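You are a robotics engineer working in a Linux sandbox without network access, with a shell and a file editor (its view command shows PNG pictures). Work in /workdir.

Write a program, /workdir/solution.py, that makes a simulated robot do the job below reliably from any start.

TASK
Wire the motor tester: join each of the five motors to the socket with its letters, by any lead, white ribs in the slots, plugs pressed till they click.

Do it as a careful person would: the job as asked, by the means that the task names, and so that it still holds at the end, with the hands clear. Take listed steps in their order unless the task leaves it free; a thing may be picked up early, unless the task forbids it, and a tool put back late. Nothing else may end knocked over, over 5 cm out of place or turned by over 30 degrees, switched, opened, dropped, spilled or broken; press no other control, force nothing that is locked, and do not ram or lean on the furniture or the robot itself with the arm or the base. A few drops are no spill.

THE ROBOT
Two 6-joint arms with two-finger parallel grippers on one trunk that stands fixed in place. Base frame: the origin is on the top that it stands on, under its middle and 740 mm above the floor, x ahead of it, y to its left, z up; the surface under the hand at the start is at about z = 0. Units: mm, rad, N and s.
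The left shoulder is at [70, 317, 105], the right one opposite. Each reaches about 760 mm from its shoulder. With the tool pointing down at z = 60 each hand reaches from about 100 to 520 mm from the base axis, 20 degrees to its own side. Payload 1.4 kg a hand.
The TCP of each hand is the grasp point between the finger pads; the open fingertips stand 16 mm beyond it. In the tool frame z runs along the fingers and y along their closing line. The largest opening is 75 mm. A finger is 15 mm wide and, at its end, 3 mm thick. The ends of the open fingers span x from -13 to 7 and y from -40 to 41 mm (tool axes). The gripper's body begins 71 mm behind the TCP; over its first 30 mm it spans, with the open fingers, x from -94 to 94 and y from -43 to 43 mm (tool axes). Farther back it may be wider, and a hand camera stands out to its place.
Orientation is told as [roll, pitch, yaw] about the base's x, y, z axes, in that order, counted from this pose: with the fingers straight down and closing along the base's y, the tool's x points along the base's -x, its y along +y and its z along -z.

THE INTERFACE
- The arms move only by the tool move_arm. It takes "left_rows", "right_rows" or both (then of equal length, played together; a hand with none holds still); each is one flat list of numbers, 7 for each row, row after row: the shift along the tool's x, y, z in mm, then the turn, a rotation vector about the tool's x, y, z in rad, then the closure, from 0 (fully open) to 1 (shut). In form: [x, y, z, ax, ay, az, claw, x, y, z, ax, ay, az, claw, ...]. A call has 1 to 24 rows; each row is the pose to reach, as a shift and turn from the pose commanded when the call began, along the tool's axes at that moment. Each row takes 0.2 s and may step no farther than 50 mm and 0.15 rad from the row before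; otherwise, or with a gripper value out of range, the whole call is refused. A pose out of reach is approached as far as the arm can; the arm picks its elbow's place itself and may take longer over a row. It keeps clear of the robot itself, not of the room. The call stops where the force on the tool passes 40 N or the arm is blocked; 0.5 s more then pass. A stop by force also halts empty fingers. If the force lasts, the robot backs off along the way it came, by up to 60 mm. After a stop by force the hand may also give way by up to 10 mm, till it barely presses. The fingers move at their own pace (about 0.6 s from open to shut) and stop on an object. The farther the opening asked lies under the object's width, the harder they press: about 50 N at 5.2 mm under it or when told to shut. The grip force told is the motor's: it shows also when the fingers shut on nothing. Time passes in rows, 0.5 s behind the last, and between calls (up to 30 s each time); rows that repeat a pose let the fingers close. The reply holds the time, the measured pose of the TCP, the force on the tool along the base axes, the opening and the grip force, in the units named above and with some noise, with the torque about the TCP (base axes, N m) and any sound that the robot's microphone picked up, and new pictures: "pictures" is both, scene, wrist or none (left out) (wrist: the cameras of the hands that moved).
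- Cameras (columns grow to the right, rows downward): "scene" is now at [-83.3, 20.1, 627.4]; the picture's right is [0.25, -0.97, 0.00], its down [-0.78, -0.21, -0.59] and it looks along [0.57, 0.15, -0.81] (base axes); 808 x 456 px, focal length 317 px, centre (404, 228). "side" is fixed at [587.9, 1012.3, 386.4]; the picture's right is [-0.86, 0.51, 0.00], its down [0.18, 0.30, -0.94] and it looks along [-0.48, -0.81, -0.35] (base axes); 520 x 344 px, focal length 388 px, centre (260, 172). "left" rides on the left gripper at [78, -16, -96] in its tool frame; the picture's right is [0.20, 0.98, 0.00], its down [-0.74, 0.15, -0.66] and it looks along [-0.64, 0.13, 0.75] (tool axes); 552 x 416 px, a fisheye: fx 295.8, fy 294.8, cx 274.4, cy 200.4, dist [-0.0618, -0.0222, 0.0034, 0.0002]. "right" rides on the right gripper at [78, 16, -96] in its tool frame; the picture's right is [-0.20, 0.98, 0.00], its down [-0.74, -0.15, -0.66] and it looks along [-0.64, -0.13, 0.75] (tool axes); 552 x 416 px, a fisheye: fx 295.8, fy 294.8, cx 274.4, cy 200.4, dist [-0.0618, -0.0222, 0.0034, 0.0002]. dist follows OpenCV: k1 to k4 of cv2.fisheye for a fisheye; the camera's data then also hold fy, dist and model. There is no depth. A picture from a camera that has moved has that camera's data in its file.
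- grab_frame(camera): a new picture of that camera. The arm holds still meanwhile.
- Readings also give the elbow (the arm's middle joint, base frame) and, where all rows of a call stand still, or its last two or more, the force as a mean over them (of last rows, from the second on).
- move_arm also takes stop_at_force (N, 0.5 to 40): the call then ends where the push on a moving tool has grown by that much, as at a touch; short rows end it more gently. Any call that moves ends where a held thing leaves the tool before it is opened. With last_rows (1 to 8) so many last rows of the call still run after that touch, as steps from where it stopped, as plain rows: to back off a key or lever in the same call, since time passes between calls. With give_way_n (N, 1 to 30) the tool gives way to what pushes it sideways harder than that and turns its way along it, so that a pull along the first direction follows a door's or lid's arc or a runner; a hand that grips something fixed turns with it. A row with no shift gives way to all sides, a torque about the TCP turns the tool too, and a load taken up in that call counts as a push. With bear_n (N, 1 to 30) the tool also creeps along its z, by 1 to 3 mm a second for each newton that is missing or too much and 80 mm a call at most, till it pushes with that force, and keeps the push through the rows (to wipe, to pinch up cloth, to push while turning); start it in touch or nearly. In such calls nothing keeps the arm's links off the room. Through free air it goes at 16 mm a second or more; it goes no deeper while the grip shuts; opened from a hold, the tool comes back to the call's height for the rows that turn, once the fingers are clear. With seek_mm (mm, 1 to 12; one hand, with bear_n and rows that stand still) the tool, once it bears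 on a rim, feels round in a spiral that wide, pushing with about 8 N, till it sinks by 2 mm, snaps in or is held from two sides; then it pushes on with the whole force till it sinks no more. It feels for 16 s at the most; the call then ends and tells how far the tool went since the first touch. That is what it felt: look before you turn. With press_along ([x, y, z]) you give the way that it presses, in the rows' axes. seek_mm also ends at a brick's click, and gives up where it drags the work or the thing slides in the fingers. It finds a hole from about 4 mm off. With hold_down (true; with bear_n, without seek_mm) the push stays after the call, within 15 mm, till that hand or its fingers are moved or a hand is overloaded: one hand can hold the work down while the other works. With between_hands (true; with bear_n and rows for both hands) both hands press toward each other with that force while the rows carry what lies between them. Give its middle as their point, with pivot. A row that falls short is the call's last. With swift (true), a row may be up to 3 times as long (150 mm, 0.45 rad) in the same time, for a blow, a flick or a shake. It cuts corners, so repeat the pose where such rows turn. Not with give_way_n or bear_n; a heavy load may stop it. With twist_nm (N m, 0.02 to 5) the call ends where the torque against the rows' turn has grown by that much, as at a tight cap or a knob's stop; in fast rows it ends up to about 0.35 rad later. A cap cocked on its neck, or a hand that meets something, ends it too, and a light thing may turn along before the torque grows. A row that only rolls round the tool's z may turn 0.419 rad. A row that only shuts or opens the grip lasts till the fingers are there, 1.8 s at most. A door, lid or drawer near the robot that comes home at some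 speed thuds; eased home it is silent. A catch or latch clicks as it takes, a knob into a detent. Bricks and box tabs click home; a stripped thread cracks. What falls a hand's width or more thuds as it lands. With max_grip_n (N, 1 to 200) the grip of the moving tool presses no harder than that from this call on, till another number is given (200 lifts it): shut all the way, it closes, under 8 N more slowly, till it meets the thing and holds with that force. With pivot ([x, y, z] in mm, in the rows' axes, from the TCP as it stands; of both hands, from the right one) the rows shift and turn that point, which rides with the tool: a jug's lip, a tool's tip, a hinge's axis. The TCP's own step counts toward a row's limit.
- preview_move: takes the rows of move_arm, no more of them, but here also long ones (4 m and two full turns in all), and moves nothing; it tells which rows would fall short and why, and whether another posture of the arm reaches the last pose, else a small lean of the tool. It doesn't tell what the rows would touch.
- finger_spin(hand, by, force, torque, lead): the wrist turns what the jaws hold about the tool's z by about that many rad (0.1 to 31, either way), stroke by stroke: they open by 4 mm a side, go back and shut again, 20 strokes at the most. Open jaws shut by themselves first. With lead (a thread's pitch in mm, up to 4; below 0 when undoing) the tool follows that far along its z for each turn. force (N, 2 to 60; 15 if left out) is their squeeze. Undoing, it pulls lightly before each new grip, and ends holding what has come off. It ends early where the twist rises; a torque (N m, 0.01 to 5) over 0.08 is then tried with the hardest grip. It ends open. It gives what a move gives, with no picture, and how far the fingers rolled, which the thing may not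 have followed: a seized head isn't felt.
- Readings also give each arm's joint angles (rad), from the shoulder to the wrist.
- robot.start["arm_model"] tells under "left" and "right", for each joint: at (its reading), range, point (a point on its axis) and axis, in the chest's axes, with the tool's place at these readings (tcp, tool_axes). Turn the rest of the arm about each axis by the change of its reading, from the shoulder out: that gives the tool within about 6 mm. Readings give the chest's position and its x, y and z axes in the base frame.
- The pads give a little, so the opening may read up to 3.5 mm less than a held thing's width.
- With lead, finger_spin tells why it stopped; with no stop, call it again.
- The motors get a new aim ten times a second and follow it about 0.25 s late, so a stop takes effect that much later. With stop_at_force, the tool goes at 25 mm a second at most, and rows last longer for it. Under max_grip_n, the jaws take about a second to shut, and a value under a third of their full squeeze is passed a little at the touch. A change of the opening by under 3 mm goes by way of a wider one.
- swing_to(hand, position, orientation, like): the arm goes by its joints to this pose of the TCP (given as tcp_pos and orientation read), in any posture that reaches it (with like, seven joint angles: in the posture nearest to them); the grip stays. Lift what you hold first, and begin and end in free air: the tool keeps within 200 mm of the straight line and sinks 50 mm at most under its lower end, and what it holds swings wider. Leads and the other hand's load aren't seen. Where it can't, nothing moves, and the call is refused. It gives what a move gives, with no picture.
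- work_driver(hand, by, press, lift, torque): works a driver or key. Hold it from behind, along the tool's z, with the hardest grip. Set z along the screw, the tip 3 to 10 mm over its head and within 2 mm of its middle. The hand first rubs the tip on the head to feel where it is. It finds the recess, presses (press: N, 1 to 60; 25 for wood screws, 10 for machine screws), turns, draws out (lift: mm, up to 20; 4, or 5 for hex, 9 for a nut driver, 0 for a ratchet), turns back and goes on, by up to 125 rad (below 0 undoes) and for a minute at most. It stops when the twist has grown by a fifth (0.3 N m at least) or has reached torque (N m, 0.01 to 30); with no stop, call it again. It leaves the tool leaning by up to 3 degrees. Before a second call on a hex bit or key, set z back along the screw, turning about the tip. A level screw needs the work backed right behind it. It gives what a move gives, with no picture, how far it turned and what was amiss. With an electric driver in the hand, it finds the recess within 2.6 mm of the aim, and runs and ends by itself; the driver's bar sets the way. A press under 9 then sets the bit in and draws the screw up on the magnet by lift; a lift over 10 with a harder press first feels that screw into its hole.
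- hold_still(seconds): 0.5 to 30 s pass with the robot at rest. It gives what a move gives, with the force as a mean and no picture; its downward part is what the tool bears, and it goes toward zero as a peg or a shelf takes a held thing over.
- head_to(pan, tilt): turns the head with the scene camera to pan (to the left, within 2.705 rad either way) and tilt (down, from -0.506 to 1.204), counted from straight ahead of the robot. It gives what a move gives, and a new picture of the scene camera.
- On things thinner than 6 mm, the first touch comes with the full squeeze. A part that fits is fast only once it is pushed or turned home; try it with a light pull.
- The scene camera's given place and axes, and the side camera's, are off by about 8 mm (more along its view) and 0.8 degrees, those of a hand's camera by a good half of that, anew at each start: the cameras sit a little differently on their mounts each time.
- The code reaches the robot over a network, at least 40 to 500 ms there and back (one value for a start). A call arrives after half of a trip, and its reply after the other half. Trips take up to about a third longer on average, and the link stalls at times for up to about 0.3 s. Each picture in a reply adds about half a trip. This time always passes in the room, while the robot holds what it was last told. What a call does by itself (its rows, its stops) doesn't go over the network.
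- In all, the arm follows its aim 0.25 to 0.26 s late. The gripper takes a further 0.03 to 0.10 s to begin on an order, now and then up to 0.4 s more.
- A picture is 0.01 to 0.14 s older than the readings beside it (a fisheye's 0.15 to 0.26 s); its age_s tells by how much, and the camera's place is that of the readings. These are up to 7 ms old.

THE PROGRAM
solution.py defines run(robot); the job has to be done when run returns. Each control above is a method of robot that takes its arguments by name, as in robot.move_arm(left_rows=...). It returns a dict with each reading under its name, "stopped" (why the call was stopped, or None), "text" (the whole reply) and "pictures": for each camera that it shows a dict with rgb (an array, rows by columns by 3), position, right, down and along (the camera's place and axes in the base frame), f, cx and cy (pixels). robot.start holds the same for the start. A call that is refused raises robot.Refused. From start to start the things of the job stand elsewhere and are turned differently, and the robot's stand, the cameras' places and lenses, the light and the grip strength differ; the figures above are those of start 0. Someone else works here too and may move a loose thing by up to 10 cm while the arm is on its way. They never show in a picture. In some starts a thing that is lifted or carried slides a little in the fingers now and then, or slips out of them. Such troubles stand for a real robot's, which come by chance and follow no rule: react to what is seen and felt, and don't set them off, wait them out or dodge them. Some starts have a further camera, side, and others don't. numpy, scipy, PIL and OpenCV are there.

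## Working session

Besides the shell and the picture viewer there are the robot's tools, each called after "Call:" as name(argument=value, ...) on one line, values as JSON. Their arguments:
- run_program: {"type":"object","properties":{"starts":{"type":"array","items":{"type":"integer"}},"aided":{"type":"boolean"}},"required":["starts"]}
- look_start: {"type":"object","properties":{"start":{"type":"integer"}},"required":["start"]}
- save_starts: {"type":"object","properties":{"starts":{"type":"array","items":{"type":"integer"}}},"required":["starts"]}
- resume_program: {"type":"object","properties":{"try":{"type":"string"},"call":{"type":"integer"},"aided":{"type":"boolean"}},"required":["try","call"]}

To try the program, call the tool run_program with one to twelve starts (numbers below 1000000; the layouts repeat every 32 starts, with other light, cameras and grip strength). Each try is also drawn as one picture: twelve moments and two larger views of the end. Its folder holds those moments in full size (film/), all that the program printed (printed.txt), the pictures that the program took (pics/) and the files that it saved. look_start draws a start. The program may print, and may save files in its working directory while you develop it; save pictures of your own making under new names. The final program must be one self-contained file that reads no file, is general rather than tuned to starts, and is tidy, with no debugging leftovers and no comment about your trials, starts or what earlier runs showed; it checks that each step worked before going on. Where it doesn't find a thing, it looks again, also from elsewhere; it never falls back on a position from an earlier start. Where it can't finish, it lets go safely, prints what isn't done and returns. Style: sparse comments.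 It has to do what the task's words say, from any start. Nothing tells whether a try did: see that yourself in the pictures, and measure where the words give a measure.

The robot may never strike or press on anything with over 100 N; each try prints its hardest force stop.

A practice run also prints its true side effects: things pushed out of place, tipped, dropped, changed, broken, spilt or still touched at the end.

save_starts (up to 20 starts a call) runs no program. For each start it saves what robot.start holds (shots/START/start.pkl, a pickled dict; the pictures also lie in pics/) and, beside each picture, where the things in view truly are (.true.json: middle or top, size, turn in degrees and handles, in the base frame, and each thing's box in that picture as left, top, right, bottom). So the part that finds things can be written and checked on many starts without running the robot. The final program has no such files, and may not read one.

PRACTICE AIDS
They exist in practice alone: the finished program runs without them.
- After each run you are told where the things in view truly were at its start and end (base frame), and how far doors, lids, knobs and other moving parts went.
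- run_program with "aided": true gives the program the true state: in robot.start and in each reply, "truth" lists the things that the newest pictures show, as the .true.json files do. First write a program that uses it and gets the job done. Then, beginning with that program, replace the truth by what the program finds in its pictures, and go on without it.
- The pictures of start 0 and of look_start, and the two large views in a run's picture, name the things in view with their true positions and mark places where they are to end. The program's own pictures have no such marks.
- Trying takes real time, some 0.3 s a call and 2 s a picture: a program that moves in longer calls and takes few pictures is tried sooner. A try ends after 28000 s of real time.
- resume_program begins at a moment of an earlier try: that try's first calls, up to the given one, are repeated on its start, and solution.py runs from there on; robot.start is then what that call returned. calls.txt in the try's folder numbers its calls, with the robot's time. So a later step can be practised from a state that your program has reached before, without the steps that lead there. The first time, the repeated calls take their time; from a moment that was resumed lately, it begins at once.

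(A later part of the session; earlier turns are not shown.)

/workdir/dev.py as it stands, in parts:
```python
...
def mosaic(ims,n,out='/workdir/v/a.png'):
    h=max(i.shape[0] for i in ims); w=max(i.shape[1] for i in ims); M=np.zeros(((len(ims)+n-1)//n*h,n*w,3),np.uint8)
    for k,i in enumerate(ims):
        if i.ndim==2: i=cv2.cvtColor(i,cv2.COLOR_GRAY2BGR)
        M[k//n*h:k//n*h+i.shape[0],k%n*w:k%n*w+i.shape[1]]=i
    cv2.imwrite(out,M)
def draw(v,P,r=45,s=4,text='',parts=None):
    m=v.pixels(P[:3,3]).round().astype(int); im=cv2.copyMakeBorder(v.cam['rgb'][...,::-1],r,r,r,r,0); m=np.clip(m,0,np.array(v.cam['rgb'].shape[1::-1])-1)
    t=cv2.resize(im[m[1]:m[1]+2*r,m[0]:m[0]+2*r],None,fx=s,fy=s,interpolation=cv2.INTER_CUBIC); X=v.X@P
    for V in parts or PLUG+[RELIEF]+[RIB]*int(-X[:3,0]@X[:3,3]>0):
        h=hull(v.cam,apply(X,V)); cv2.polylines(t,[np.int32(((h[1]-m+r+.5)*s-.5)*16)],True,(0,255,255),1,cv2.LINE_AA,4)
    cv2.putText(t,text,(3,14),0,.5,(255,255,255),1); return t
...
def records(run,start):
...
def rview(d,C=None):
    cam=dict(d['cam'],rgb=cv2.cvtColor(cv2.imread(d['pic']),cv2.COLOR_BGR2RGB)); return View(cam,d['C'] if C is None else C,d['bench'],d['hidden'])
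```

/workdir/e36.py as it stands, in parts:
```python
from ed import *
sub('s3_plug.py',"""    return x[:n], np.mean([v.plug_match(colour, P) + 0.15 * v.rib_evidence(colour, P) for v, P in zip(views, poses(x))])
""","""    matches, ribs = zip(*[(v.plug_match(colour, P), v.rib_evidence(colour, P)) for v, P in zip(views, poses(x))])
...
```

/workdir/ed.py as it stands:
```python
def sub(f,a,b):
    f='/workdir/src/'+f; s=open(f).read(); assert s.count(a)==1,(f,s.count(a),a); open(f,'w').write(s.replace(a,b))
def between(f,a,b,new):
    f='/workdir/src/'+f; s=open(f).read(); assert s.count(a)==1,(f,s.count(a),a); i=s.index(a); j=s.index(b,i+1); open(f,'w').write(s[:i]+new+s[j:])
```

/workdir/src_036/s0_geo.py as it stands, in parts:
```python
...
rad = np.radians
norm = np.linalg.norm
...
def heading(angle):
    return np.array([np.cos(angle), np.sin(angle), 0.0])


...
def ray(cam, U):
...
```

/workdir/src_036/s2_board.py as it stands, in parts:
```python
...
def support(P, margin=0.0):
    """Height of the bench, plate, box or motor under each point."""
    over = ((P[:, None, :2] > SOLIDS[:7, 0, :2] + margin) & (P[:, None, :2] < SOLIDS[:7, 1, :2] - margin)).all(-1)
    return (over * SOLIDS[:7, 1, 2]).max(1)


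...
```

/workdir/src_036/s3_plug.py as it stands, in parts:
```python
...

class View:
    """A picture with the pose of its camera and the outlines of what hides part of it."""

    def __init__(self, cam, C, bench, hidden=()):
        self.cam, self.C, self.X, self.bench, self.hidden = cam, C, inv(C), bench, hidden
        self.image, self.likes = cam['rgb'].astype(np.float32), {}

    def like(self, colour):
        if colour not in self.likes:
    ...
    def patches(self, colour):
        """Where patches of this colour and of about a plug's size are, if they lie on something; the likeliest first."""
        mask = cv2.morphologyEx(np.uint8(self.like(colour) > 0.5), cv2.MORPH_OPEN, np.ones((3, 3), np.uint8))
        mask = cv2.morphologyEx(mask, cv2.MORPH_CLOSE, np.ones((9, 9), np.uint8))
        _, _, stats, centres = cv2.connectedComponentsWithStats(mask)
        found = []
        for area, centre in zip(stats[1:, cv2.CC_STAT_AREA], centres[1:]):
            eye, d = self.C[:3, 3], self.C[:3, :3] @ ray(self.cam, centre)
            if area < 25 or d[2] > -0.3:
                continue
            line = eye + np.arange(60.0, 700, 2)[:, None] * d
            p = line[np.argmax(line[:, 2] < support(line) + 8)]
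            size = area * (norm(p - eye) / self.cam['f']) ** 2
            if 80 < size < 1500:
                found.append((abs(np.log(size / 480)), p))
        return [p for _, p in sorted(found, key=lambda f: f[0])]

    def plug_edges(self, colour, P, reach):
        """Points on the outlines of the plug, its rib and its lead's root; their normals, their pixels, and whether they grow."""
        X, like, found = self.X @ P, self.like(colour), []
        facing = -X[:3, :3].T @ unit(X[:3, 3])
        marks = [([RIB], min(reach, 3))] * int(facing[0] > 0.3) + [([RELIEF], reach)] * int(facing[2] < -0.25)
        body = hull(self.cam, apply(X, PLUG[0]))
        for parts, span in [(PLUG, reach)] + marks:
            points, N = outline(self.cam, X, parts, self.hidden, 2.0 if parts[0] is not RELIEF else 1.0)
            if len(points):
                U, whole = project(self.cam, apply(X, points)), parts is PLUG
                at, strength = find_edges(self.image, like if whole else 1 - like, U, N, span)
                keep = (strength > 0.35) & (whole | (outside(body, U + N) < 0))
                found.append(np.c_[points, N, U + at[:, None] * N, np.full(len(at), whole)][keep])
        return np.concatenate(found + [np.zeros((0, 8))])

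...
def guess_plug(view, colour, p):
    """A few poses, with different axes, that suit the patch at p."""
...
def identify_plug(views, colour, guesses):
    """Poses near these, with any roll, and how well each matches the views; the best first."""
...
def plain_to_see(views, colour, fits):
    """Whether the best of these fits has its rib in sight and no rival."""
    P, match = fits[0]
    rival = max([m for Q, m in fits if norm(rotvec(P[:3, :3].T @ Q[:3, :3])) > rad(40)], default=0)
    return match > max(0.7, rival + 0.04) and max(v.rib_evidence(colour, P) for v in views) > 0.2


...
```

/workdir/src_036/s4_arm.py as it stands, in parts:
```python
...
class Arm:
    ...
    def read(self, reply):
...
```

View /workdir/v/a.png

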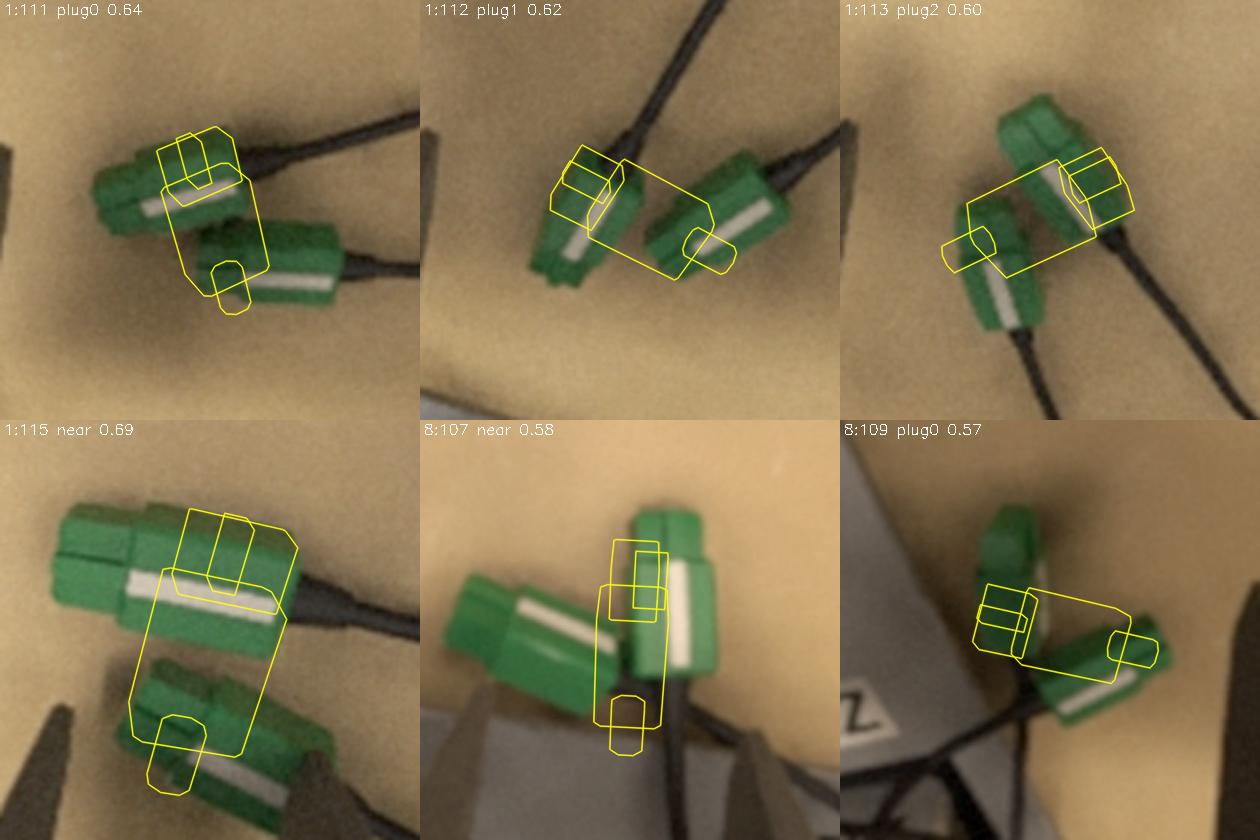

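```bash
cd /workdir; W=300 ./T 037 4 7 11 12 22 15; W=2000 ./L 037 0 1 4 7 8 9 11 12 13 15 22 30 | grep -o 's[0-9]*r[13] wt[0-9]*> *s-\?[0-9]*r[13]' | tr '\n' ';'
```

```text
### 4
b[] t17 c6 P2 G0.21 s80r0 s80<23 250 6 y-17 t90> s80 THUD short[48.5 224.9 195.2] !! the held thing left the tool
b[m0] t108 c43 P1<-12 235 10 y-112 t90> G3.79 s95r1 !! lies badly
r[m0] t506 c195 P3 G0.9 s75r1 s100<-18 258 8 y150 t89> s100r1 + wt98> t-13 s21r1 + wt99> s39r1 wt82> s42r1 wt81> s50r1 !! is held the wrong way lay [-5.9 323.5 33.3] [-.6 .7 .4] False laid [-.1 -.4 -1.4] T[-11
y[] t881 c340 P4 G3.84 s70r0 short[-146.8 -267.6 61.9] s70<-134 -248 6 y154 t90>k20 s70 wt6> s8 thr[-55 -235] s6 m1 l3.4 OK
y[m4] t947 c366 P2<17 -303 8 y-20 t90> G0.68 s70r3#146 !! is not where it was
== None [] t 1070.9 call 409 rise2/0.52 rise0/0.00#183 review 0 [] {'b1': 1.3, 'm3': .8, 'b4': 2.2, 'm2': 2.5, 'b0': .9, 'm1
== None [] t 1098.7 call 421 rise1/0.39#211 rise0/0.00#213 review 0 [] {'b1': 1.0, 'm3': .5, 'b4': 1.4, 'm2': 2.3, 'b0': 1.0, '
== None [] t 1111.3 call 426 END seated 10 t 1115.8
### 7
b[m0] t90 c33 P1 G0.62 s95r0 s95<29 279 6 y-128 t88> !! something is in the way of the hand
b[m0] t108 c41 P1 G1.19 s75r0 s70<29 279 7 y-128 t87> !! something is in the way of the hand
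b[m0] t124 c49 P0 POP s1 thr[-85 255] s3 m2 l1.3 NO[-1 -0 -1] s1 s2 m1S l3.2 OK
b[m0] t180 c73 P1 G1.55 s95r0 s95<-6 279 6 y-131 t90>k10 s95 wt29> s2 wt36> s10 wt41> s18 !! is held the wrong way lay [-63.7 320.9 37.6] [-.8 .5 .4] False
y[m4] t455 c179 P3 G1.75 s95r3 s100<-1 -203 13 y-126 t60> s100r3 wt47> s19r3 m1 l1.5 NO[-1 0 -2] s22r3 s23r3 m3S l1.0 NO[-3 0 -1] s20r3 m2 l.5 NO[2 0 -0] s23r3 s22r3 m1S l1.0 NO[1 -1 -1] s22r3 m2 l2.2 NO[-6 1 -8] s23r3
o[m4] t1151 c453 P3 G1.19 s80r3 s80<-6 -247 8 y-63 t90>k-10 s80r3 m0.65#195 wt21> s-2r3 m1 l1.6 NO[7 -2 -2] s-2r3 s0r3 m2S l1.5 NO[6 -4 -2] s2r3 m1 l3.9 OK
== None [] t 1281.6 call 507 rise-0/0.46#222 rise2/0.59 review 0 [] {'b1': .7, 'm3': 1.6, 'b4': -.4, 'm2': .0, 'b0': .5, 'm1'
== None [] t 1294.7 call 512 END seated 10 t 1299.4
### 11
g[m0] t471 c164 P1<-21 234 10 y-111 t90> G3.31 s100r0 !! lies badly
r[] t642 c225 P2 G0.67 s95r0 s95<-154 164 6 y-22 t90> s95 wt11> s0 thr[-85 235] s-1 m2 l-.3 NO[2 4 0] s0 s0 m1S l.3 NO[3 5 -0] thr[-85 255] s0 m1 l2.7 OK
== None [] t 1019.3 call 354 review 0 [] {'b1': -.1, 'm3': .4, 'b4': .2, 'm2': .6, 'b0': -.4, '
== None [] t 1033.8 call 359 END seated 10 t 1038.2
### 12
b[m0] t91 c31 P3<-21 245 8 y154 t88> G5.11 s90r2 unusable !! lies badly
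o[m4] t368 c124 P3 G0.72 s75r3 s75<6 -287 8 y8 t90>k-10 s75r3 wt21> s5r3 m1 l.4 NO[1 -1 -0] s6r3 s8r3 m2S l2.9 OK
== None [] t 1051.4 call 361 review 0 [] {'b1': -1.2, 'm3': .0, 'b4': .2, 'm2': .0, 'b0': .6, 'm1': .
== None [] t 1066.9 call 366 END seated 10 t 1071.7
### 22
r[m0] t521 c173 P1 G2.49 s100r1 s100<-24 243 10 y-115 t90>k20 s100r1 wt37> short[61.2 175.5 53.2] !! the held thing left the tool
g[m0] t762 c256 P2 G2.89 s100r3 s100<-24 212 8 y-76 t90>k20 s100r3 short[62.6 168.1 57.6] !! the held thing left the tool
y[m4] t1000 c335 P3 G0.66 s70r3 s70<1 -303 8 y-26 t90>k-10 s70r3 wt26> s10r3 m3 l3.3 NO[-4 2 -8] s14r3 m3 l3.7 OK
== None [] t 1140.0 call 381 review 0 [] {'b1': 1.4, 'm3': 1.9, 'b4': 2.5, 'm2': 2.4, 'b0': .7, 'm1': -.2
== None [] t 1193.5 call 402 review 0 [] {'b1': 1.1, 'm3': .9, 'b4': 1.8, 'm2': 1.7, 'b0': .5, 'm1': .5,
== None [] t 1208.7 call 407 END seated 10 t 1213.4
### 15
b[m0] t413 c170 P3 G2.95 s100r2 s100<-1 253 6 y24 t89> s100r2 wt22> s36r2 wt54> s23r2 !! is held the wrong way lay [-4.4 324.7 42] [-.5 .7 .4] False
b[m0] t494 c197 P2 G0.97 s70r3 s70<138 226 10 y88 t92> s70r3 wt31> short[59.3 172.6 44.9] !! the held thing left the tool
r[] t683 c270 P2 G0.88 s70r0 short[-189.1 218.6 21] short[-188.7 218.3 19.8] short[-189 218.3 19.7] s70<-190 200 6 y-5 t90> s69 wt11> s2 thr[-85 255] s1 m2 l3.5 OK
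r[m0] t752 c301 P3 G0.8 s90r1 s95<-17 247 10 y33 t74> s95r2 wt27> s32r2 wt53> s30r2 wt64> s48r2 !! is held the wrong way lay [-62.6 301.8 30.4] [-.6 .7 .4] False
== None [] t 1093.8 call 427 rise-2/0.56 rise0/0.59 review 0 [] {'b1': -.6, 'm3': .6, 'b4': .8, 'm2': .3, 'b0': -.3, 'm1': .
== None [] t 1107.0 call 432 END seated 10 t 1111.3
```

```bash
cd /workdir; cat t76.py; cat > t78.py <<'E'
import re,glob,numpy as np
def vec(s): return np.array([float(x) for x in s.split()])
for d in sorted(glob.glob('runs/037_start*')):
    L=[l for l in open(d+'/log.txt').read().split('\n') if not l.startswith('    go') and not l.startswith('      snap') and not l.startswith('   fix')]
    last=None
    for i,l in enumerate(L):
        if l.startswith('  held'): last=l
        if l.startswith('  pivot'):
            blk=[]
            for m in L[i+1:i+12]:
                blk.append(m)
                if m.startswith('  held') or m.startswith('  !!'): break
            h=re.search(r'\] (-?\d+) (\d) ',last); 
            if h[2] not in '13': continue
            T=lambda m:(lambda x:'(%d,%d)'%tuple(vec(x[1])[[0,2]]) if x else '')(re.search(r'T\[(.*?)\]',m))
            w=[m for m in blk if m.startswith('  wall')]
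            tl=lambda m:min(re.findall(r'<\[(.*?)\] y-?\d+ t(\d+)',m),key=lambda x:abs(abs(vec(x[0])[1])-168))[1] if '<' in m else '?'
            out=[d[14:],'r'+h[2],'s'+h[1],'w'+re.search(r' w ([\d.]+)',last)[1],T(last),'| first']+[T(m) for m in blk if m.startswith('  first')]
            if w: out+=['wall tilt',tl(w[0]),'gap %.0f'%abs(vec(re.search(r'\[(.*?)\]',w[0])[1])[1])]
            out+=['| tamp']+[T(m)+'dy%.0f,dz%.0f'%(abs(vec(re.search(r'\[(.*?)\]',m)[1])[1]),vec(re.search(r'\[(.*?)\]',m)[1])[2]) for m in blk if m.startswith('  tamp')]
            e=blk[-1]; out+=['|',T(e),'s'+re.search(r'\] (-?\d+) (\d) ',e)[1] if e.startswith('  held') else e[:30]]
            print(*out)
E
python3 t78.py
```

```text
from dev import *
import re
num=lambda s:[float(x) for x in re.findall(r'-?\d+\.?\d*',s)]
def true_swing(d,guess):
    G=d['tool']; c,y,t=min(d['truth'],key=lambda t:norm(t[0]-G[:3,3])); S=rad(np.arange(-130,131,1.))
    tilt=deg(np.arccos(np.clip(-(G[2,0]*np.sin(S)+G[2,2]*np.cos(S)),-1,1)))
    return deg(S[np.argmin(abs(tilt-t)+0.1*abs(deg(S)-guess))]), apply(inv(G),c)
if __name__=='__main__':
  rows=[]
  for f in sorted(sum([glob.glob(f'runs/{r}_start*/log.txt') for r in sys.argv[1:]],[])):
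    run,st=re.search(r'runs/(\d+)_start(\d+)',f).groups()
    L=[l for l in open(f) if not re.match(r'\s+(go|creep|fix) ',l)]; R=None
    for i,l in enumerate(L):
        if l.startswith('  pivot'):
            R=R or records(run,int(st))
            m=re.search(r'held \[(.*?)\] (-?\d+) (\d) ([\d.]+) w ([\d.]+) ([\d.]+)',L[i-2]); g=re.search(r'expect \[(.*?)\] (-?\d+)',l)
            if not m: continue
            d0=R[int(L[i-1].split()[1])]; s0,c0=true_swing(d0,int(m[2])); r=int(m[3])
            e=Hold(num(g[1]),rad(int(g[2])),r); x,_,z=e.tip-FINGERTIP; lean=deg(np.arctan2(-x,z))
            out=f"{st:>2}@{d0['clock']:<4.0f} r{r} w{m[5]} s{m[2]}/{s0:.0f} c{c0[0]:.0f},{c0[2]:.0f}/{num(m[1])[0]:.0f},{num(m[1])[2]:.0f} L{lean:.0f} g{g[2]}"; end=99
            for j in range(i+1,i+14):
                k=L[j]
                if k.startswith('  first'):
                    T=[(num(a),float(t)) for a,t in re.findall(r'<\[(.*?)\] y-?\d+ t(\d+)>',k)]; T=[t for t in T if abs(abs(t[0][1])-175)<16 and t[0][2]<60]
                    out+=f" | ft{T[0][1]:.0f}" if T else ' | ft?'
                if k.startswith('  wall'):
                    T=[(num(a),float(t)) for a,t in re.findall(r'<\[(.*?)\] y-?\d+ t(\d+)>',k)]; T=[t for t in T if abs(abs(t[0][1])-172)<16 and t[0][2]<60]
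                    out+=f" w{T[0][1]-lean:.0f}" if T else ' w?'
                if k.startswith('  tamp'): t=re.search(r'T\[(.*?)\]',k); n=num(k); out+=f" tp{n[2]:.0f}"
                if k.startswith('  held'):
                    m2=re.search(r'held \[(.*?)\] (-?\d+) (\d) ([\d.]+)',k); s1,c1=true_swing(R[int(L[j+1].split()[1])],int(m2[2])); out+=f" | s{m2[2]}/{s1:.0f} c{c1[0]:.0f},{c1[2]:.0f}"; end=s1; break
                if '!!' in k: out+=' LOST'; break
            rows.append((r,end,out))
  for r in (0,1,3,2):
    v=[x for x in rows if x[0]==r]; print('roll',r,len(v),'true after',np.percentile([x[1] for x in v],[10,50,90]))
    for x in v:
        if x[1]>19: print('  ',x[2])
0 r1 s70 w12.1 (16,17) | first (22,-18) wall tilt 24 gap 1 | tamp (-9,29)dy0,dz8 (-9,20)dy0,dz-1 | (-9,20) s22
0 r3 s70 w12.0 (14,15) | first (20,-15) wall tilt 17 gap 2 | tamp (-8,26)dy1,dz6 (-8,22)dy0,dz2 (-8,20)dy1,dz0 | (-7,21) s3
0 r3 s70 w13.4 (14,16) | first | tamp |    !! stopped in row 15 (left h
0 r3 s90 w12.6 (16,0) | first (23,-11) wall tilt 78 gap 2 | tamp (-12,17)dy3,dz-8 |    !! the fingers stand 2.8 mm 
0 r3 s70 w12.8 (18,12) | first (21,-9) wall tilt 22 gap 2 | tamp (-7,30)dy0,dz10 (-5,21)dy0,dz-3 |    !! the fingers stand 6.4 mm 
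0 r1 s60 w11.9 (14,17) | first (-4,29) wall tilt 34 gap 1 | tamp (-6,27)dy6,dz4 (-5,24)dy6,dz-0 | (-4,25) s31
0 r1 s31 w12.1 (-4,25) | first (-11,25) wall tilt 55 gap 4 | tamp (-7,21)dy7,dz-6 | (-6,22) s38
0 r1 s38 w12.1 (-6,22) | first (-11,21) wall tilt 69 gap 4 | tamp (-8,16)dy5,dz-7 | (-7,17) s40
1 r1 s74 w12.1 (14,13) | first (20,-15) wall tilt 22 gap 1 | tamp (-9,25)dy0,dz5 (-9,23)dy1,dz3 (-8,22)dy1,dz2 (-8,21)dy1,dz1 | (-8,24) s-2
1 r1 s85 w12.7 (18,8) | first (20,-19) wall tilt 22 gap 1 | tamp (-10,27)dy0,dz7 (-8,24)dy1,dz4 (-8,18)dy0,dz-3 | (-7,19) s10
1 r1 s75 w12.1 (14,12) | first (-1,28) wall tilt 25 gap 1 | tamp (-10,26)dy0,dz6 (-10,24)dy1,dz4 (-9,20)dy0,dz-1 | (-8,21) s5
11 r1 s95 w12.1 (15,11) | first (-2,26) wall tilt 32 gap 2 | tamp (-11,18)dy0,dz-2 | (-10,19) s19
11 r3 s70 w12.1 (14,14) | first (20,-16) wall tilt 26 gap 2 | tamp (-10,20)dy1,dz0 | (-8,21) s14
11 r1 s70 w12.1 (14,12) | first (21,-17) wall tilt 24 gap 1 | tamp (-10,25)dy0,dz6 (-10,21)dy0,dz1 | (-9,22) s2
11 r1 s90 w12.1 (18,10) | first (-1,26) wall tilt 18 gap 2 | tamp (-9,22)dy0,dz2 (-9,21)dy0,dz2 | (-8,23) s-4
11 r3 s80 w12.1 (14,12) | first (20,-16) wall tilt 22 gap 2 | tamp (-10,20)dy2,dz1 | (-9,22) s9
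12 r1 s85 w12.2 (16,12) | first (20,-14) wall tilt 21 gap 2 | tamp (-12,26)dy0,dz8 (-12,24)dy0,dz6 (-11,23)dy0,dz4 (-10,22)dy0,dz3 | (-10,22) s-6
12 r3 s75 w12.0 (13,15) | first (19,-17) wall tilt 21 gap 3 | tamp (-11,25)dy1,dz7 (-10,22)dy0,dz2 (-10,21)dy1,dz1 | (-9,23) s5
12 r1 s75 w12.0 (13,14) | first (21,-16) wall tilt 23 gap 1 | tamp (-12,25)dy0,dz7 (-12,24)dy0,dz6 (-11,19)dy0,dz-0 | (-10,21) s2
12 r1 s85 w12.2 (14,13) | first (-1,29) wall tilt 26 gap 1 | tamp (-12,29)dy0,dz9 (-10,18)dy0,dz-2 | (-9,20) s10
12 r3 s100 w12.2 (16,9) | first (19,-11) wall tilt 34 gap 2 | tamp (-10,25)dy2,dz5 (-10,21)dy0,dz2 | (-8,24) s12
13 r1 s85 w12.5 (16,11) | first (20,-18) wall tilt 33 gap 2 | tamp (-12,20)dy1,dz-0 | (-10,21) s16
13 r3 s70 w11.9 (12,15) | first (20,-15) wall tilt 20 gap 2 | tamp (-10,24)dy1,dz5 (-10,22)dy1,dz3 (-9,20)dy1,dz1 | (-8,22) s0
13 r1 s80 w12.2 (15,11) | first (20,-17) wall tilt 23 gap 2 | tamp (-12,23)dy1,dz4 (-10,20)dy1,dz1 | (-10,22) s2
15 r1 s80 w12.0 (14,12) | first (0,26) wall tilt 21 gap 1 | tamp (-10,24)dy0,dz5 (-9,22)dy0,dz3 (-9,20)dy0,dz0 | (-8,22) s2
15 r3 s65 w12.0 (13,13) | first (-5,26) wall tilt 25 gap 1 | tamp (-8,21)dy1,dz2 | (-7,22) s9
15 r3 s70 w12.0 (12,16) | first (22,-15) wall tilt 31 gap 2 | tamp |    !! stopped in row 8 (left ha
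15 r3 s70 w12.0 (15,14) | first (22,-11) wall tilt 28 gap 3 | tamp (-11,21)dy0,dz3 (-10,17)dy0,dz-3 | (-8,17) s10
15 r3 s75 w12.0 (16,12) | first (21,-13) wall tilt 36 gap 0 | tamp (-12,24)dy2,dz4 (-11,23)dy2,dz2 (-11,22)dy1,dz1 | (-10,22) s22
15 r3 s80 w12.0 (14,12) | first (-1,26) wall tilt 26 gap 2 | tamp (-5,24)dy2,dz4 (-7,22)dy0,dz1 | (-5,22) s8
22 r1 s65 w12.2 (14,18) | first (22,-14) wall tilt 30 gap 2 | tamp (-12,20)dy1,dz-2 | (-10,21) s28
22 r3 s70 w12.2 (15,16) | first (21,-16) wall tilt 26 gap 2 | tamp (-10,23)dy0,dz3 (-10,23)dy0,dz2 (-10,19)dy0,dz-1 | (-9,20) s15
22 r1 s100 w12.6 (17,12) | first (21,-17) wall tilt 37 gap 1 | tamp |    !! stopped in row 6 (left ha
22 r1 s90 w12.2 (17,11) | first (21,-18) wall tilt 22 gap 1 | tamp (-10,24)dy0,dz5 (-10,19)dy0,dz-1 | (-8,21) s1
22 r3 s100 w13.3 (18,10) | first | tamp |    !! stopped in row 16 (left h
22 r3 s100 w11.9 (18,12) | first (20,-15) wall tilt 20 gap 1 | tamp (-8,25)dy1,dz5 (-8,24)dy1,dz3 (-8,20)dy0,dz-1 | (-7,22) s9
22 r3 s70 w11.9 (13,16) | first (21,-16) wall tilt 26 gap 2 | tamp (-9,22)dy0,dz1 | (-9,22) s10
30 r1 s75 w12.3 (14,13) | first (19,-18) wall tilt 21 gap 2 | tamp (-10,26)dy0,dz8 (-9,23)dy0,dz5 (-9,20)dy0,dz0 | (-8,21) s5
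30 r3 s80 w12.3 (12,13) | first (-3,27) wall tilt 33 gap 2 | tamp (-15,25)dy0,dz7 (-13,24)dy0,dz5 (-11,17)dy0,dz-2 | (-11,20) s19
30 r1 s70 w12.0 (12,16) | first (-2,28) wall tilt 24 gap 1 | tamp (-11,24)dy0,dz4 (-10,23)dy0,dz3 (-9,18)dy0,dz-2 | (-8,19) s10
30 r3 s70 w12.0 (16,16) | first (23,-12) wall tilt 32 gap 4 | tamp (-8,28)dy4,dz7 (-7,27)dy4,dz6 (-8,16)dy2,dz-8 | (-6,18) s33
30 r3 s33 w12.3 (-6,18) | first (-10,18) wall tilt 61 gap 1 | tamp (-10,14)dy4,dz-6 | (-8,16) s49
30 r3 s65 w12.0 (13,12) | first (0,26) wall tilt 34 gap 1 | tamp (-8,23)dy4,dz2 | (-7,25) s18
4 r1 s70 w12.2 (13,13) | first (21,-16) wall tilt 31 gap 2 | tamp (-12,25)dy1,dz6 (-12,21)dy1,dz2 (-11,20)dy0,dz2 | (-11,22) s7
4 r3 s70 w12.0 (13,17) | first (21,-19) wall tilt 26 gap 2 | tamp (-11,24)dy0,dz4 (-10,20)dy0,dz0 | (-9,22) s14
4 r1 s100 w12.2 (13,8) | first (1,16) wall tilt 98 gap 5 | tamp (-5,17)dy6,dz-13 | (-4,17) s21
4 r1 s43 w11.5 (-2,16) | first (-6,19) wall tilt 99 gap 6 | tamp (-5,19)dy7,dz-8 | (-4,19) s39
4 r1 s39 w12.0 (-4,19) | first (-14,19) wall tilt 82 gap 0 | tamp (-10,16)dy2,dz-7 | (-10,17) s42
4 r1 s42 w12.2 (-10,17) | first (-14,20) wall tilt 81 gap 2 | tamp (-12,15)dy0,dz-5 | (-12,15) s50
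4 r1 s75 w12.0 (14,12) | first (20,-14) wall tilt 21 gap 1 | tamp (-11,25)dy0,dz6 (-10,23)dy0,dz3 (-10,22)dy0,dz2 | (-10,23) s-1
4 r1 s70 w12.2 (14,14) | first (21,-16) wall tilt 26 gap 1 | tamp (-10,21)dy0,dz1 | (-9,22) s8
4 r3 s90 w12.0 (17,12) | first (20,-15) wall tilt 19 gap 1 | tamp (-11,25)dy0,dz6 (-9,23)dy0,dz4 (-9,21)dy0,dz2 | (-9,23) s-2
7 r3 s100 w12.1 (23,-2) | first (21,-10) wall tilt 47 gap 12 | tamp (2,24)dy13,dz-3 | (3,25) s19
7 r3 s22 w11.2 (2,25) | first (-8,27) wall tilt 22 gap 1 | tamp (-10,24)dy0,dz4 (-10,23)dy0,dz3 (-9,23)dy0,dz2 (-9,20)dy0,dz-0 | (-9,21) s2
7 r1 s75 w12.0 (14,17) | first (20,-17) wall tilt 15 gap 1 | tamp (-7,27)dy0,dz6 (-6,25)dy1,dz4 (-7,20)dy0,dz0 | (-6,23) s-2
7 r1 s70 w12.0 (14,17) | first (21,-17) wall tilt 20 gap 1 | tamp (-9,28)dy0,dz8 (-8,24)dy0,dz4 (-7,23)dy1,dz2 | (-8,24) s-1
7 r3 s80 w12.0 (14,14) | first (20,-17) wall tilt 21 gap 1 | tamp (-11,24)dy0,dz5 (-10,23)dy0,dz4 (-10,22)dy0,dz2 | (-9,24) s-2
8 r1 s65 w12.1 (11,20) | first (23,-15) wall tilt 24 gap 1 | tamp (-12,26)dy0,dz6 (-11,25)dy1,dz5 (-9,18)dy0,dz-2 | (-9,20) s9
8 r3 s70 w11.9 (14,16) | first (20,-13) wall tilt 26 gap 2 | tamp (-11,25)dy1,dz6 (-10,20)dy1,dz1 | (-9,21) s13
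8 r1 s70 w12.2 (15,15) | first (-3,31) wall tilt 26 gap 1 | tamp (-13,27)dy0,dz8 (-10,19)dy1,dz-0 | (-9,22) s11
9 r3 s75 w11.9 (14,15) | first (21,-16) wall tilt 22 gap 1 | tamp (-9,25)dy1,dz5 (-9,22)dy1,dz2 | (-8,24) s2
9 r3 s70 w12.2 (12,16) | first (20,-18) wall tilt 24 gap 2 | tamp (-10,21)dy1,dz2 | (-9,22) s7
9 r1 s75 w11.9 (15,14) | first (21,-16) wall tilt 23 gap 1 | tamp (-10,22)dy0,dz2 | (-8,23) s6
9 r1 s75 w12.2 (12,15) | first (-2,27) | tamp |    !! stopped in row 9 (left ha
9 r1 s85 w11.9 (18,9) | first (20,-15) wall tilt 20 gap 1 | tamp (-10,22)dy0,dz3 (-9,22)dy0,dz3 (-9,18)dy0,dz-2 | (-8,20) s2
```

```bash
cd /workdir; sed -i 's/if x\[1\]>19: print/if (x[0]==1 or x[0]==0 and hash(x[2])%4==0): print/' t76.py; python3 t76.py 037 | cut -c1-130
```

```text
roll 0 64 true after [ 4.   8.5 20.5]
    0@53   r0 w15.6 s90/90 c17,12/16,12 L9 g2 | ft11 w1 tp7 tp3 tp0 | s4/6 c-3,21
    0@387  r0 w15.6 s100/89 c17,12/16,9 L9 g2 | ft10 w-1 tp7 tp2 tp1 | s0/3 c-2,22
   12@44   r0 w15.5 s75/75 c13,18/12,19 L14 g2 | ft16 w2 tp4 tp2 | s12/12 c-7,23
   12@541  r0 w15.5 s65/66 c11,20/13,20 L9 g2 | ft13 w4 tp5 tp1 | s9/13 c-4,22
   13@50   r0 w15.5 s75/77 c13,16/14,17 L10 g2 | ft12 w1 tp3 tp1 | s3/6 c-4,23
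   13@387  r0 w15.5 s95/82 c13,13/15,10 L12 g2 | ft11 w-2 tp4 tp3 tp1 | s-2/1 c-3,22
   22@46   r0 w15.5 s65/69 c11,20/14,20 L6 g2 | ft8 w2 tp4 tp2 tp-0 | s8/11 c-3,22
   30@406  r0 w15.6 s90/89 c17,12/17,12 L6 g2 | ft8 w2 tp4 tp2 tp0 | s3/7 c-2,21
    4@65   r0 w15.6 s90/90 c16,12/15,13 L11 g2 | ft11 w-0 tp5 tp-1 | s3/6 c-5,20
    4@745  r0 w15.6 s85/86 c16,13/14,14 L13 g2 | ft12 w-1 tp6 tp-2 | s7/10 c-5,19
    7@404  r0 w15.6 s80/82 c16,15/16,16 L8 g2 | ft9 w0 tp4 tp2 | s-3/4 c-2,23
    7@1106 r0 w15.6 s80/80 c16,17/16,16 L6 g2 | ft10 w3 tp6 tp0 | s6/8 c-3,23
    8@48   r0 w15.5 s85/85 c16,14/17,15 L6 g2 | ft11 w4 tp6 tp1 | s6/9 c-3,24
    8@398  r0 w15.7 s95/82 c17,15/18,13 L3 g2 | ft7 w1 tp6 tp3 tp1 | s1/5 c-1,23
roll 1 35 true after [ 3.  13.  64.4]
    0@119  r1 w12.1 s70/71 c16,17/16,16 L16 g-6 | ft25 w8 tp8 tp-1 | s22/25 c-9,20
    0@852  r1 w11.9 s60/89 c14,17/15,13 L15 g-6 | ft32 w19 tp4 tp-0 | s31/44 c-4,25
    0@869  r1 w12.1 s31/44 c-4,25/-2,21 L29 g0 | ft42 w26 tp-6 | s38/49 c-6,22
    0@882  r1 w12.1 s38/49 c-6,22/-8,22 L30 g14 | ft54 w39 tp-7 | s40/56 c-7,17
    1@230  r1 w12.1 s74/75 c14,13/14,12 L24 g-6 | ft18 w-2 tp5 tp3 tp2 tp1 | s-2/1 c-8,24
    1@737  r1 w12.7 s85/76 c18,8/17,10 L21 g-6 | ft26 w1 tp7 tp4 tp-3 | s10/13 c-7,19
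    1@1179 r1 w12.1 s75/79 c14,12/14,11 L24 g-6 | ft22 w1 tp6 tp4 tp-1 | s5/9 c-8,21
   11@127  r1 w12.1 s95/82 c15,11/16,9 L24 g-6 | ft27 w8 tp-2 | s19/24 c-10,19
   11@561  r1 w12.1 s70/71 c14,12/14,12 L23 g-6 | ft25 w1 tp6 tp1 | s2/7 c-9,22
   11@791  r1 w12.1 s90/85 c18,10/16,10 L24 g-6 | ft17 w-6 tp2 tp2 | s-4/0 c-8,23
   12@197  r1 w12.2 s85/80 c16,12/13,13 L29 g-6 | ft16 w-8 tp8 tp6 tp4 tp3 | s-6/-2 c-10,22
   12@615  r1 w12.0 s75/78 c13,14/12,13 L29 g-6 | ft22 w-6 tp7 tp6 tp-0 | s2/4 c-10,21
   12@797  r1 w12.2 s85/83 c14,13/15,12 L25 g-6 | ft23 w1 tp9 tp-2 | s10/14 c-9,20
   13@111  r1 w12.5 s85/92 c16,11/17,10 L20 g-6 | ft29 w13 tp-0 | s16/21 c-10,21
   13@1245 r1 w12.2 s80/84 c15,11/15,10 L24 g-6 | ft23 w-1 tp4 tp1 | s2/7 c-10,22
   15@106  r1 w12.0 s80/84 c14,12/14,11 L25 g-6 | ft21 w-4 tp5 tp3 tp0 | s2/7 c-8,22
   22@142  r1 w12.2 s65/68 c14,18/14,17 L18 g-6 | ft31 w12 tp-2 | s28/33 c-10,21
   22@544  r1 w12.6 s100/91 c17,12/14,9 L28 g-6 | ft28 w9 LOST
   22@596  r1 w12.2 s90/75 c17,11/14,13 L27 g-6 | ft19 w-5 tp5 tp-1 | s1/8 c-8,21
   30@114  r1 w12.3 s75/81 c14,13/12,12 L21 g0 | ft22 w-0 tp8 tp5 tp0 | s5/10 c-8,21
   30@473  r1 w12.0 s70/68 c12,16/12,17 L22 g-4 | ft24 w2 tp4 tp3 tp-2 | s10/13 c-8,19
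    4@190  r1 w12.2 s70/83 c13,13/13,11 L24 g-6 | ft28 w7 tp6 tp2 tp2 | s7/12 c-11,22
    4@547  r1 w12.2 s100/107 c13,8/10,6 L33 g-2 | ft69 w65 tp-13 | s21/67 c-4,17
    4@573  r1 w11.5 s43/67 c-2,16/-8,21 L35 g18 | ft80 w64 tp-8 | s39/66 c-4,19
    4@589  r1 w12.0 s39/66 c-4,19/-6,18 L33 g8 | ft62 w49 tp-7 | s42/57 c-10,17
    4@602  r1 w12.2 s42/57 c-10,17/-11,18 L34 g24 | ft65 w47 tp-5 | s50/62 c-12,15
    4@653  r1 w12.0 s75/71 c14,12/14,13 L25 g-6 | ft20 w-4 tp6 tp3 tp2 | s-1/3 c-10,23
    4@825  r1 w12.2 s70/73 c14,14/14,15 L22 g-6 | ft27 w4 tp1 | s8/13 c-9,22
    7@824  r1 w12.0 s75/69 c14,17/16,14 L20 g-6 | ft16 w-5 tp6 tp4 tp0 | s-2/3 c-6,23
    7@1019 r1 w12.0 s70/70 c14,17/15,17 L18 g-6 | ft22 w2 tp8 tp4 tp2 | s-1/10 c-8,24
    8@126  r1 w12.1 s65/70 c11,20/12,18 L23 g-6 | ft25 w1 tp6 tp5 tp-2 | s9/13 c-9,20
    8@541  r1 w12.2 s70/81 c15,15/13,12 L25 g-6 | ft28 w1 tp8 tp-0 | s11/15 c-9,22
    9@599  r1 w11.9 s75/81 c15,14/16,13 L20 g-6 | ft20 w3 tp2 | s6/11 c-8,23
    9@790  r1 w12.2 s75/77 c12,15/12,15 L28 g-6 | ft30 LOST
    9@833  r1 w11.9 s85/76 c18,9/14,10 L27 g-6 | ft20 w-7 tp3 tp3 tp-2 | s2/6 c-8,20
roll 3 29 true after [ 6.4 17.  99. ]
roll 2 31 true after [ 7. 30. 57.]
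```

```bash
cd /workdir; cp -r src src_037; grep -n "def leaning" -A6 src/s0_geo.py; python3 - <<'E'
from ed import *
# merged patches
between('s3_plug.py',"        _, _, stats, centres = cv2.connectedComponentsWithStats(mask)","    def plug_edges",'''        count, labels, stats, _ = cv2.connectedComponentsWithStats(mask)
        found = []
        for label in (k for k in range(1, count) if stats[k, cv2.CC_STAT_AREA] >= 25):
            U = np.argwhere(labels == label)[:, ::-1]
            parts = [self.located(U)]
            if 720 < parts[0][0] < 1700:
                parts = [self.located(half) for half in halves(U)]
            found += [(abs(np.log(size / 480)), p) for size, p in parts if 80 < size < 1500]
        return [p for _, p in sorted(found, key=lambda f: f[0])]

    def located(self, U):
        """The area (mm2) and place of what these pixels show, if it lies on something."""
        eye, d = self.C[:3, 3], self.C[:3, :3] @ ray(self.cam, U.mean(0))
        line = eye + np.arange(60.0, 700, 2)[:, None] * d
        p = line[np.argmax(line[:, 2] < support(line) + 8)]
        return (d[2] < -0.3) * len(U) * (norm(p - eye) / self.cam['f']) ** 2, p

''')
sub('s3_plug.py','''class View:''','''def halves(U):
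    """The pixels of a patch, parted along the shortest straight cut near its middle."""
    cuts = [(d, at) for d in (U @ heading(a)[:2] for a in rad(np.arange(0, 180, 15))) for at in np.percentile(d, [40, 45, 50, 55, 60])]
    d, at = min(cuts, key=lambda c: np.exp(-(c[0] - c[1]) ** 2 / 4).sum())
    return U[d < at], U[d >= at]


class View:''')
E
sed -n '/def patches/,/def plug_edges/p' src/s3_plug.py; cat > t79.py <<'E'
from dev import *
ims=[]
for s,n in [(1,111),(1,112),(1,113),(8,107),(8,109),(8,100)]:
    d=records('037',s)[n]; v=rview(d); c=d['colour']; ps=[p for p in v.patches(c) if norm(p-d['P'][:3,3])<60]
    for p in ps:
        f=identify_plug([v],c,guess_plug(v,c,p)); P,m=f[0]
        print(s,n,p,P[:3,3],round(m,2),plain_to_see([v],c,f),[t[0].round() for t in d['truth']])
        t=draw(v,P,r=60,s=2,text=f'{s}:{n} {m:.2f}'); ims.append((255*(t/255.)**.75).astype(np.uint8))
mosaic(ims,6)
E
python3 t79.py
```

```text
75:def leaning(towards, lean):
76-    """Tool pointing down with the camera on this side; a positive lean swings the fingertips that way."""
77-    h = unit([towards[0], towards[1], 0.0])
78-    return axes(UP * np.sin(lean) + h * np.cos(lean), h * np.sin(lean) - UP * np.cos(lean))
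79-
80-
81-def camera_pose(cam):
    def patches(self, colour):
        """Where patches of this colour and of about a plug's size are, if they lie on something; the likeliest first."""
        mask = cv2.morphologyEx(np.uint8(self.like(colour) > 0.5), cv2.MORPH_OPEN, np.ones((3, 3), np.uint8))
        mask = cv2.morphologyEx(mask, cv2.MORPH_CLOSE, np.ones((9, 9), np.uint8))
        count, labels, stats, _ = cv2.connectedComponentsWithStats(mask)
        found = []
        for label in (k for k in range(1, count) if stats[k, cv2.CC_STAT_AREA] >= 25):
            U = np.argwhere(labels == label)[:, ::-1]
            parts = [self.located(U)]
            if 720 < parts[0][0] < 1700:
                parts = [self.located(half) for half in halves(U)]
            found += [(abs(np.log(size / 480)), p) for size, p in parts if 80 < size < 1500]
        return [p for _, p in sorted(found, key=lambda f: f[0])]

    def located(self, U):
        """The area (mm2) and place of what these pixels show, if it lies on something."""
        eye, d = self.C[:3, 3], self.C[:3, :3] @ ray(self.cam, U.mean(0))
        line = eye + np.arange(60.0, 700, 2)[:, None] * d
        p = line[np.argmax(line[:, 2] < support(line) + 8)]
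        return (d[2] < -0.3) * len(U) * (norm(p - eye) / self.cam['f']) ** 2, p

    def plug_edges(self, colour, P, reach):
1 111 [ 88.1 269.6   7.2] [ 88.2 267.8   5.9] 0.91 True [array([ 63., 253.,   6.]), array([ 89., 267.,   6.])]
1 111 [ 62.7 255.9   7.6] [ 62.6 254.1   5.5] 0.92 True [array([ 63., 253.,   6.]), array([ 89., 267.,   6.])]
1 112 [ 62.2 256.4   7.7] [ 61.9 254.2   6. ] 0.92 True [array([ 63., 253.,   6.]), array([ 89., 267.,   6.])]
1 112 [ 86.9 269.3   8. ] [ 87.7 268.    6.3] 0.95 True [array([ 63., 253.,   6.]), array([ 89., 267.,   6.])]
1 113 [ 87.3 268.    7.5] [ 88.4 268.3   6.8] 0.9 True [array([ 63., 253.,   6.]), array([ 89., 267.,   6.])]
1 113 [ 63.1 255.5   7. ] [ 61.8 253.8   8.4] 0.93 True [array([ 63., 253.,   6.]), array([ 89., 267.,   6.])]
8 107 [ 12.1 210.8   7.7] [ 11.2 211.9   8.5] 0.84 True [array([-13., 199.,  10.]), array([ 11., 212.,   8.])]
8 107 [-10.4 197.3   7.2] [-12.6 198.8  10.2] 0.94 True [array([-13., 199.,  10.]), array([ 11., 212.,   8.])]
8 109 [ -9.9 200.3   6.6] [-13.1 202.2  11.7] 0.89 False [array([-12., 202.,  10.]), array([ 21., 213.,   8.])]
8 109 [ 21.1 211.4   7.5] [ 20.9 213.6   8.6] 0.93 True [array([-12., 202.,  10.]), array([ 21., 213.,   8.])]
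8 100 [  5.  208.9   7.3] [  5.1 210.8   6.9] 0.86 False [array([-18., 197.,  10.]), array([  5., 211.,   9.])]
8 100 [-16.9 194.3   6.5] [-17.4 196.9  10.3] 0.91 True [array([-18., 197.,  10.]), array([  5., 211.,   9.])]
```

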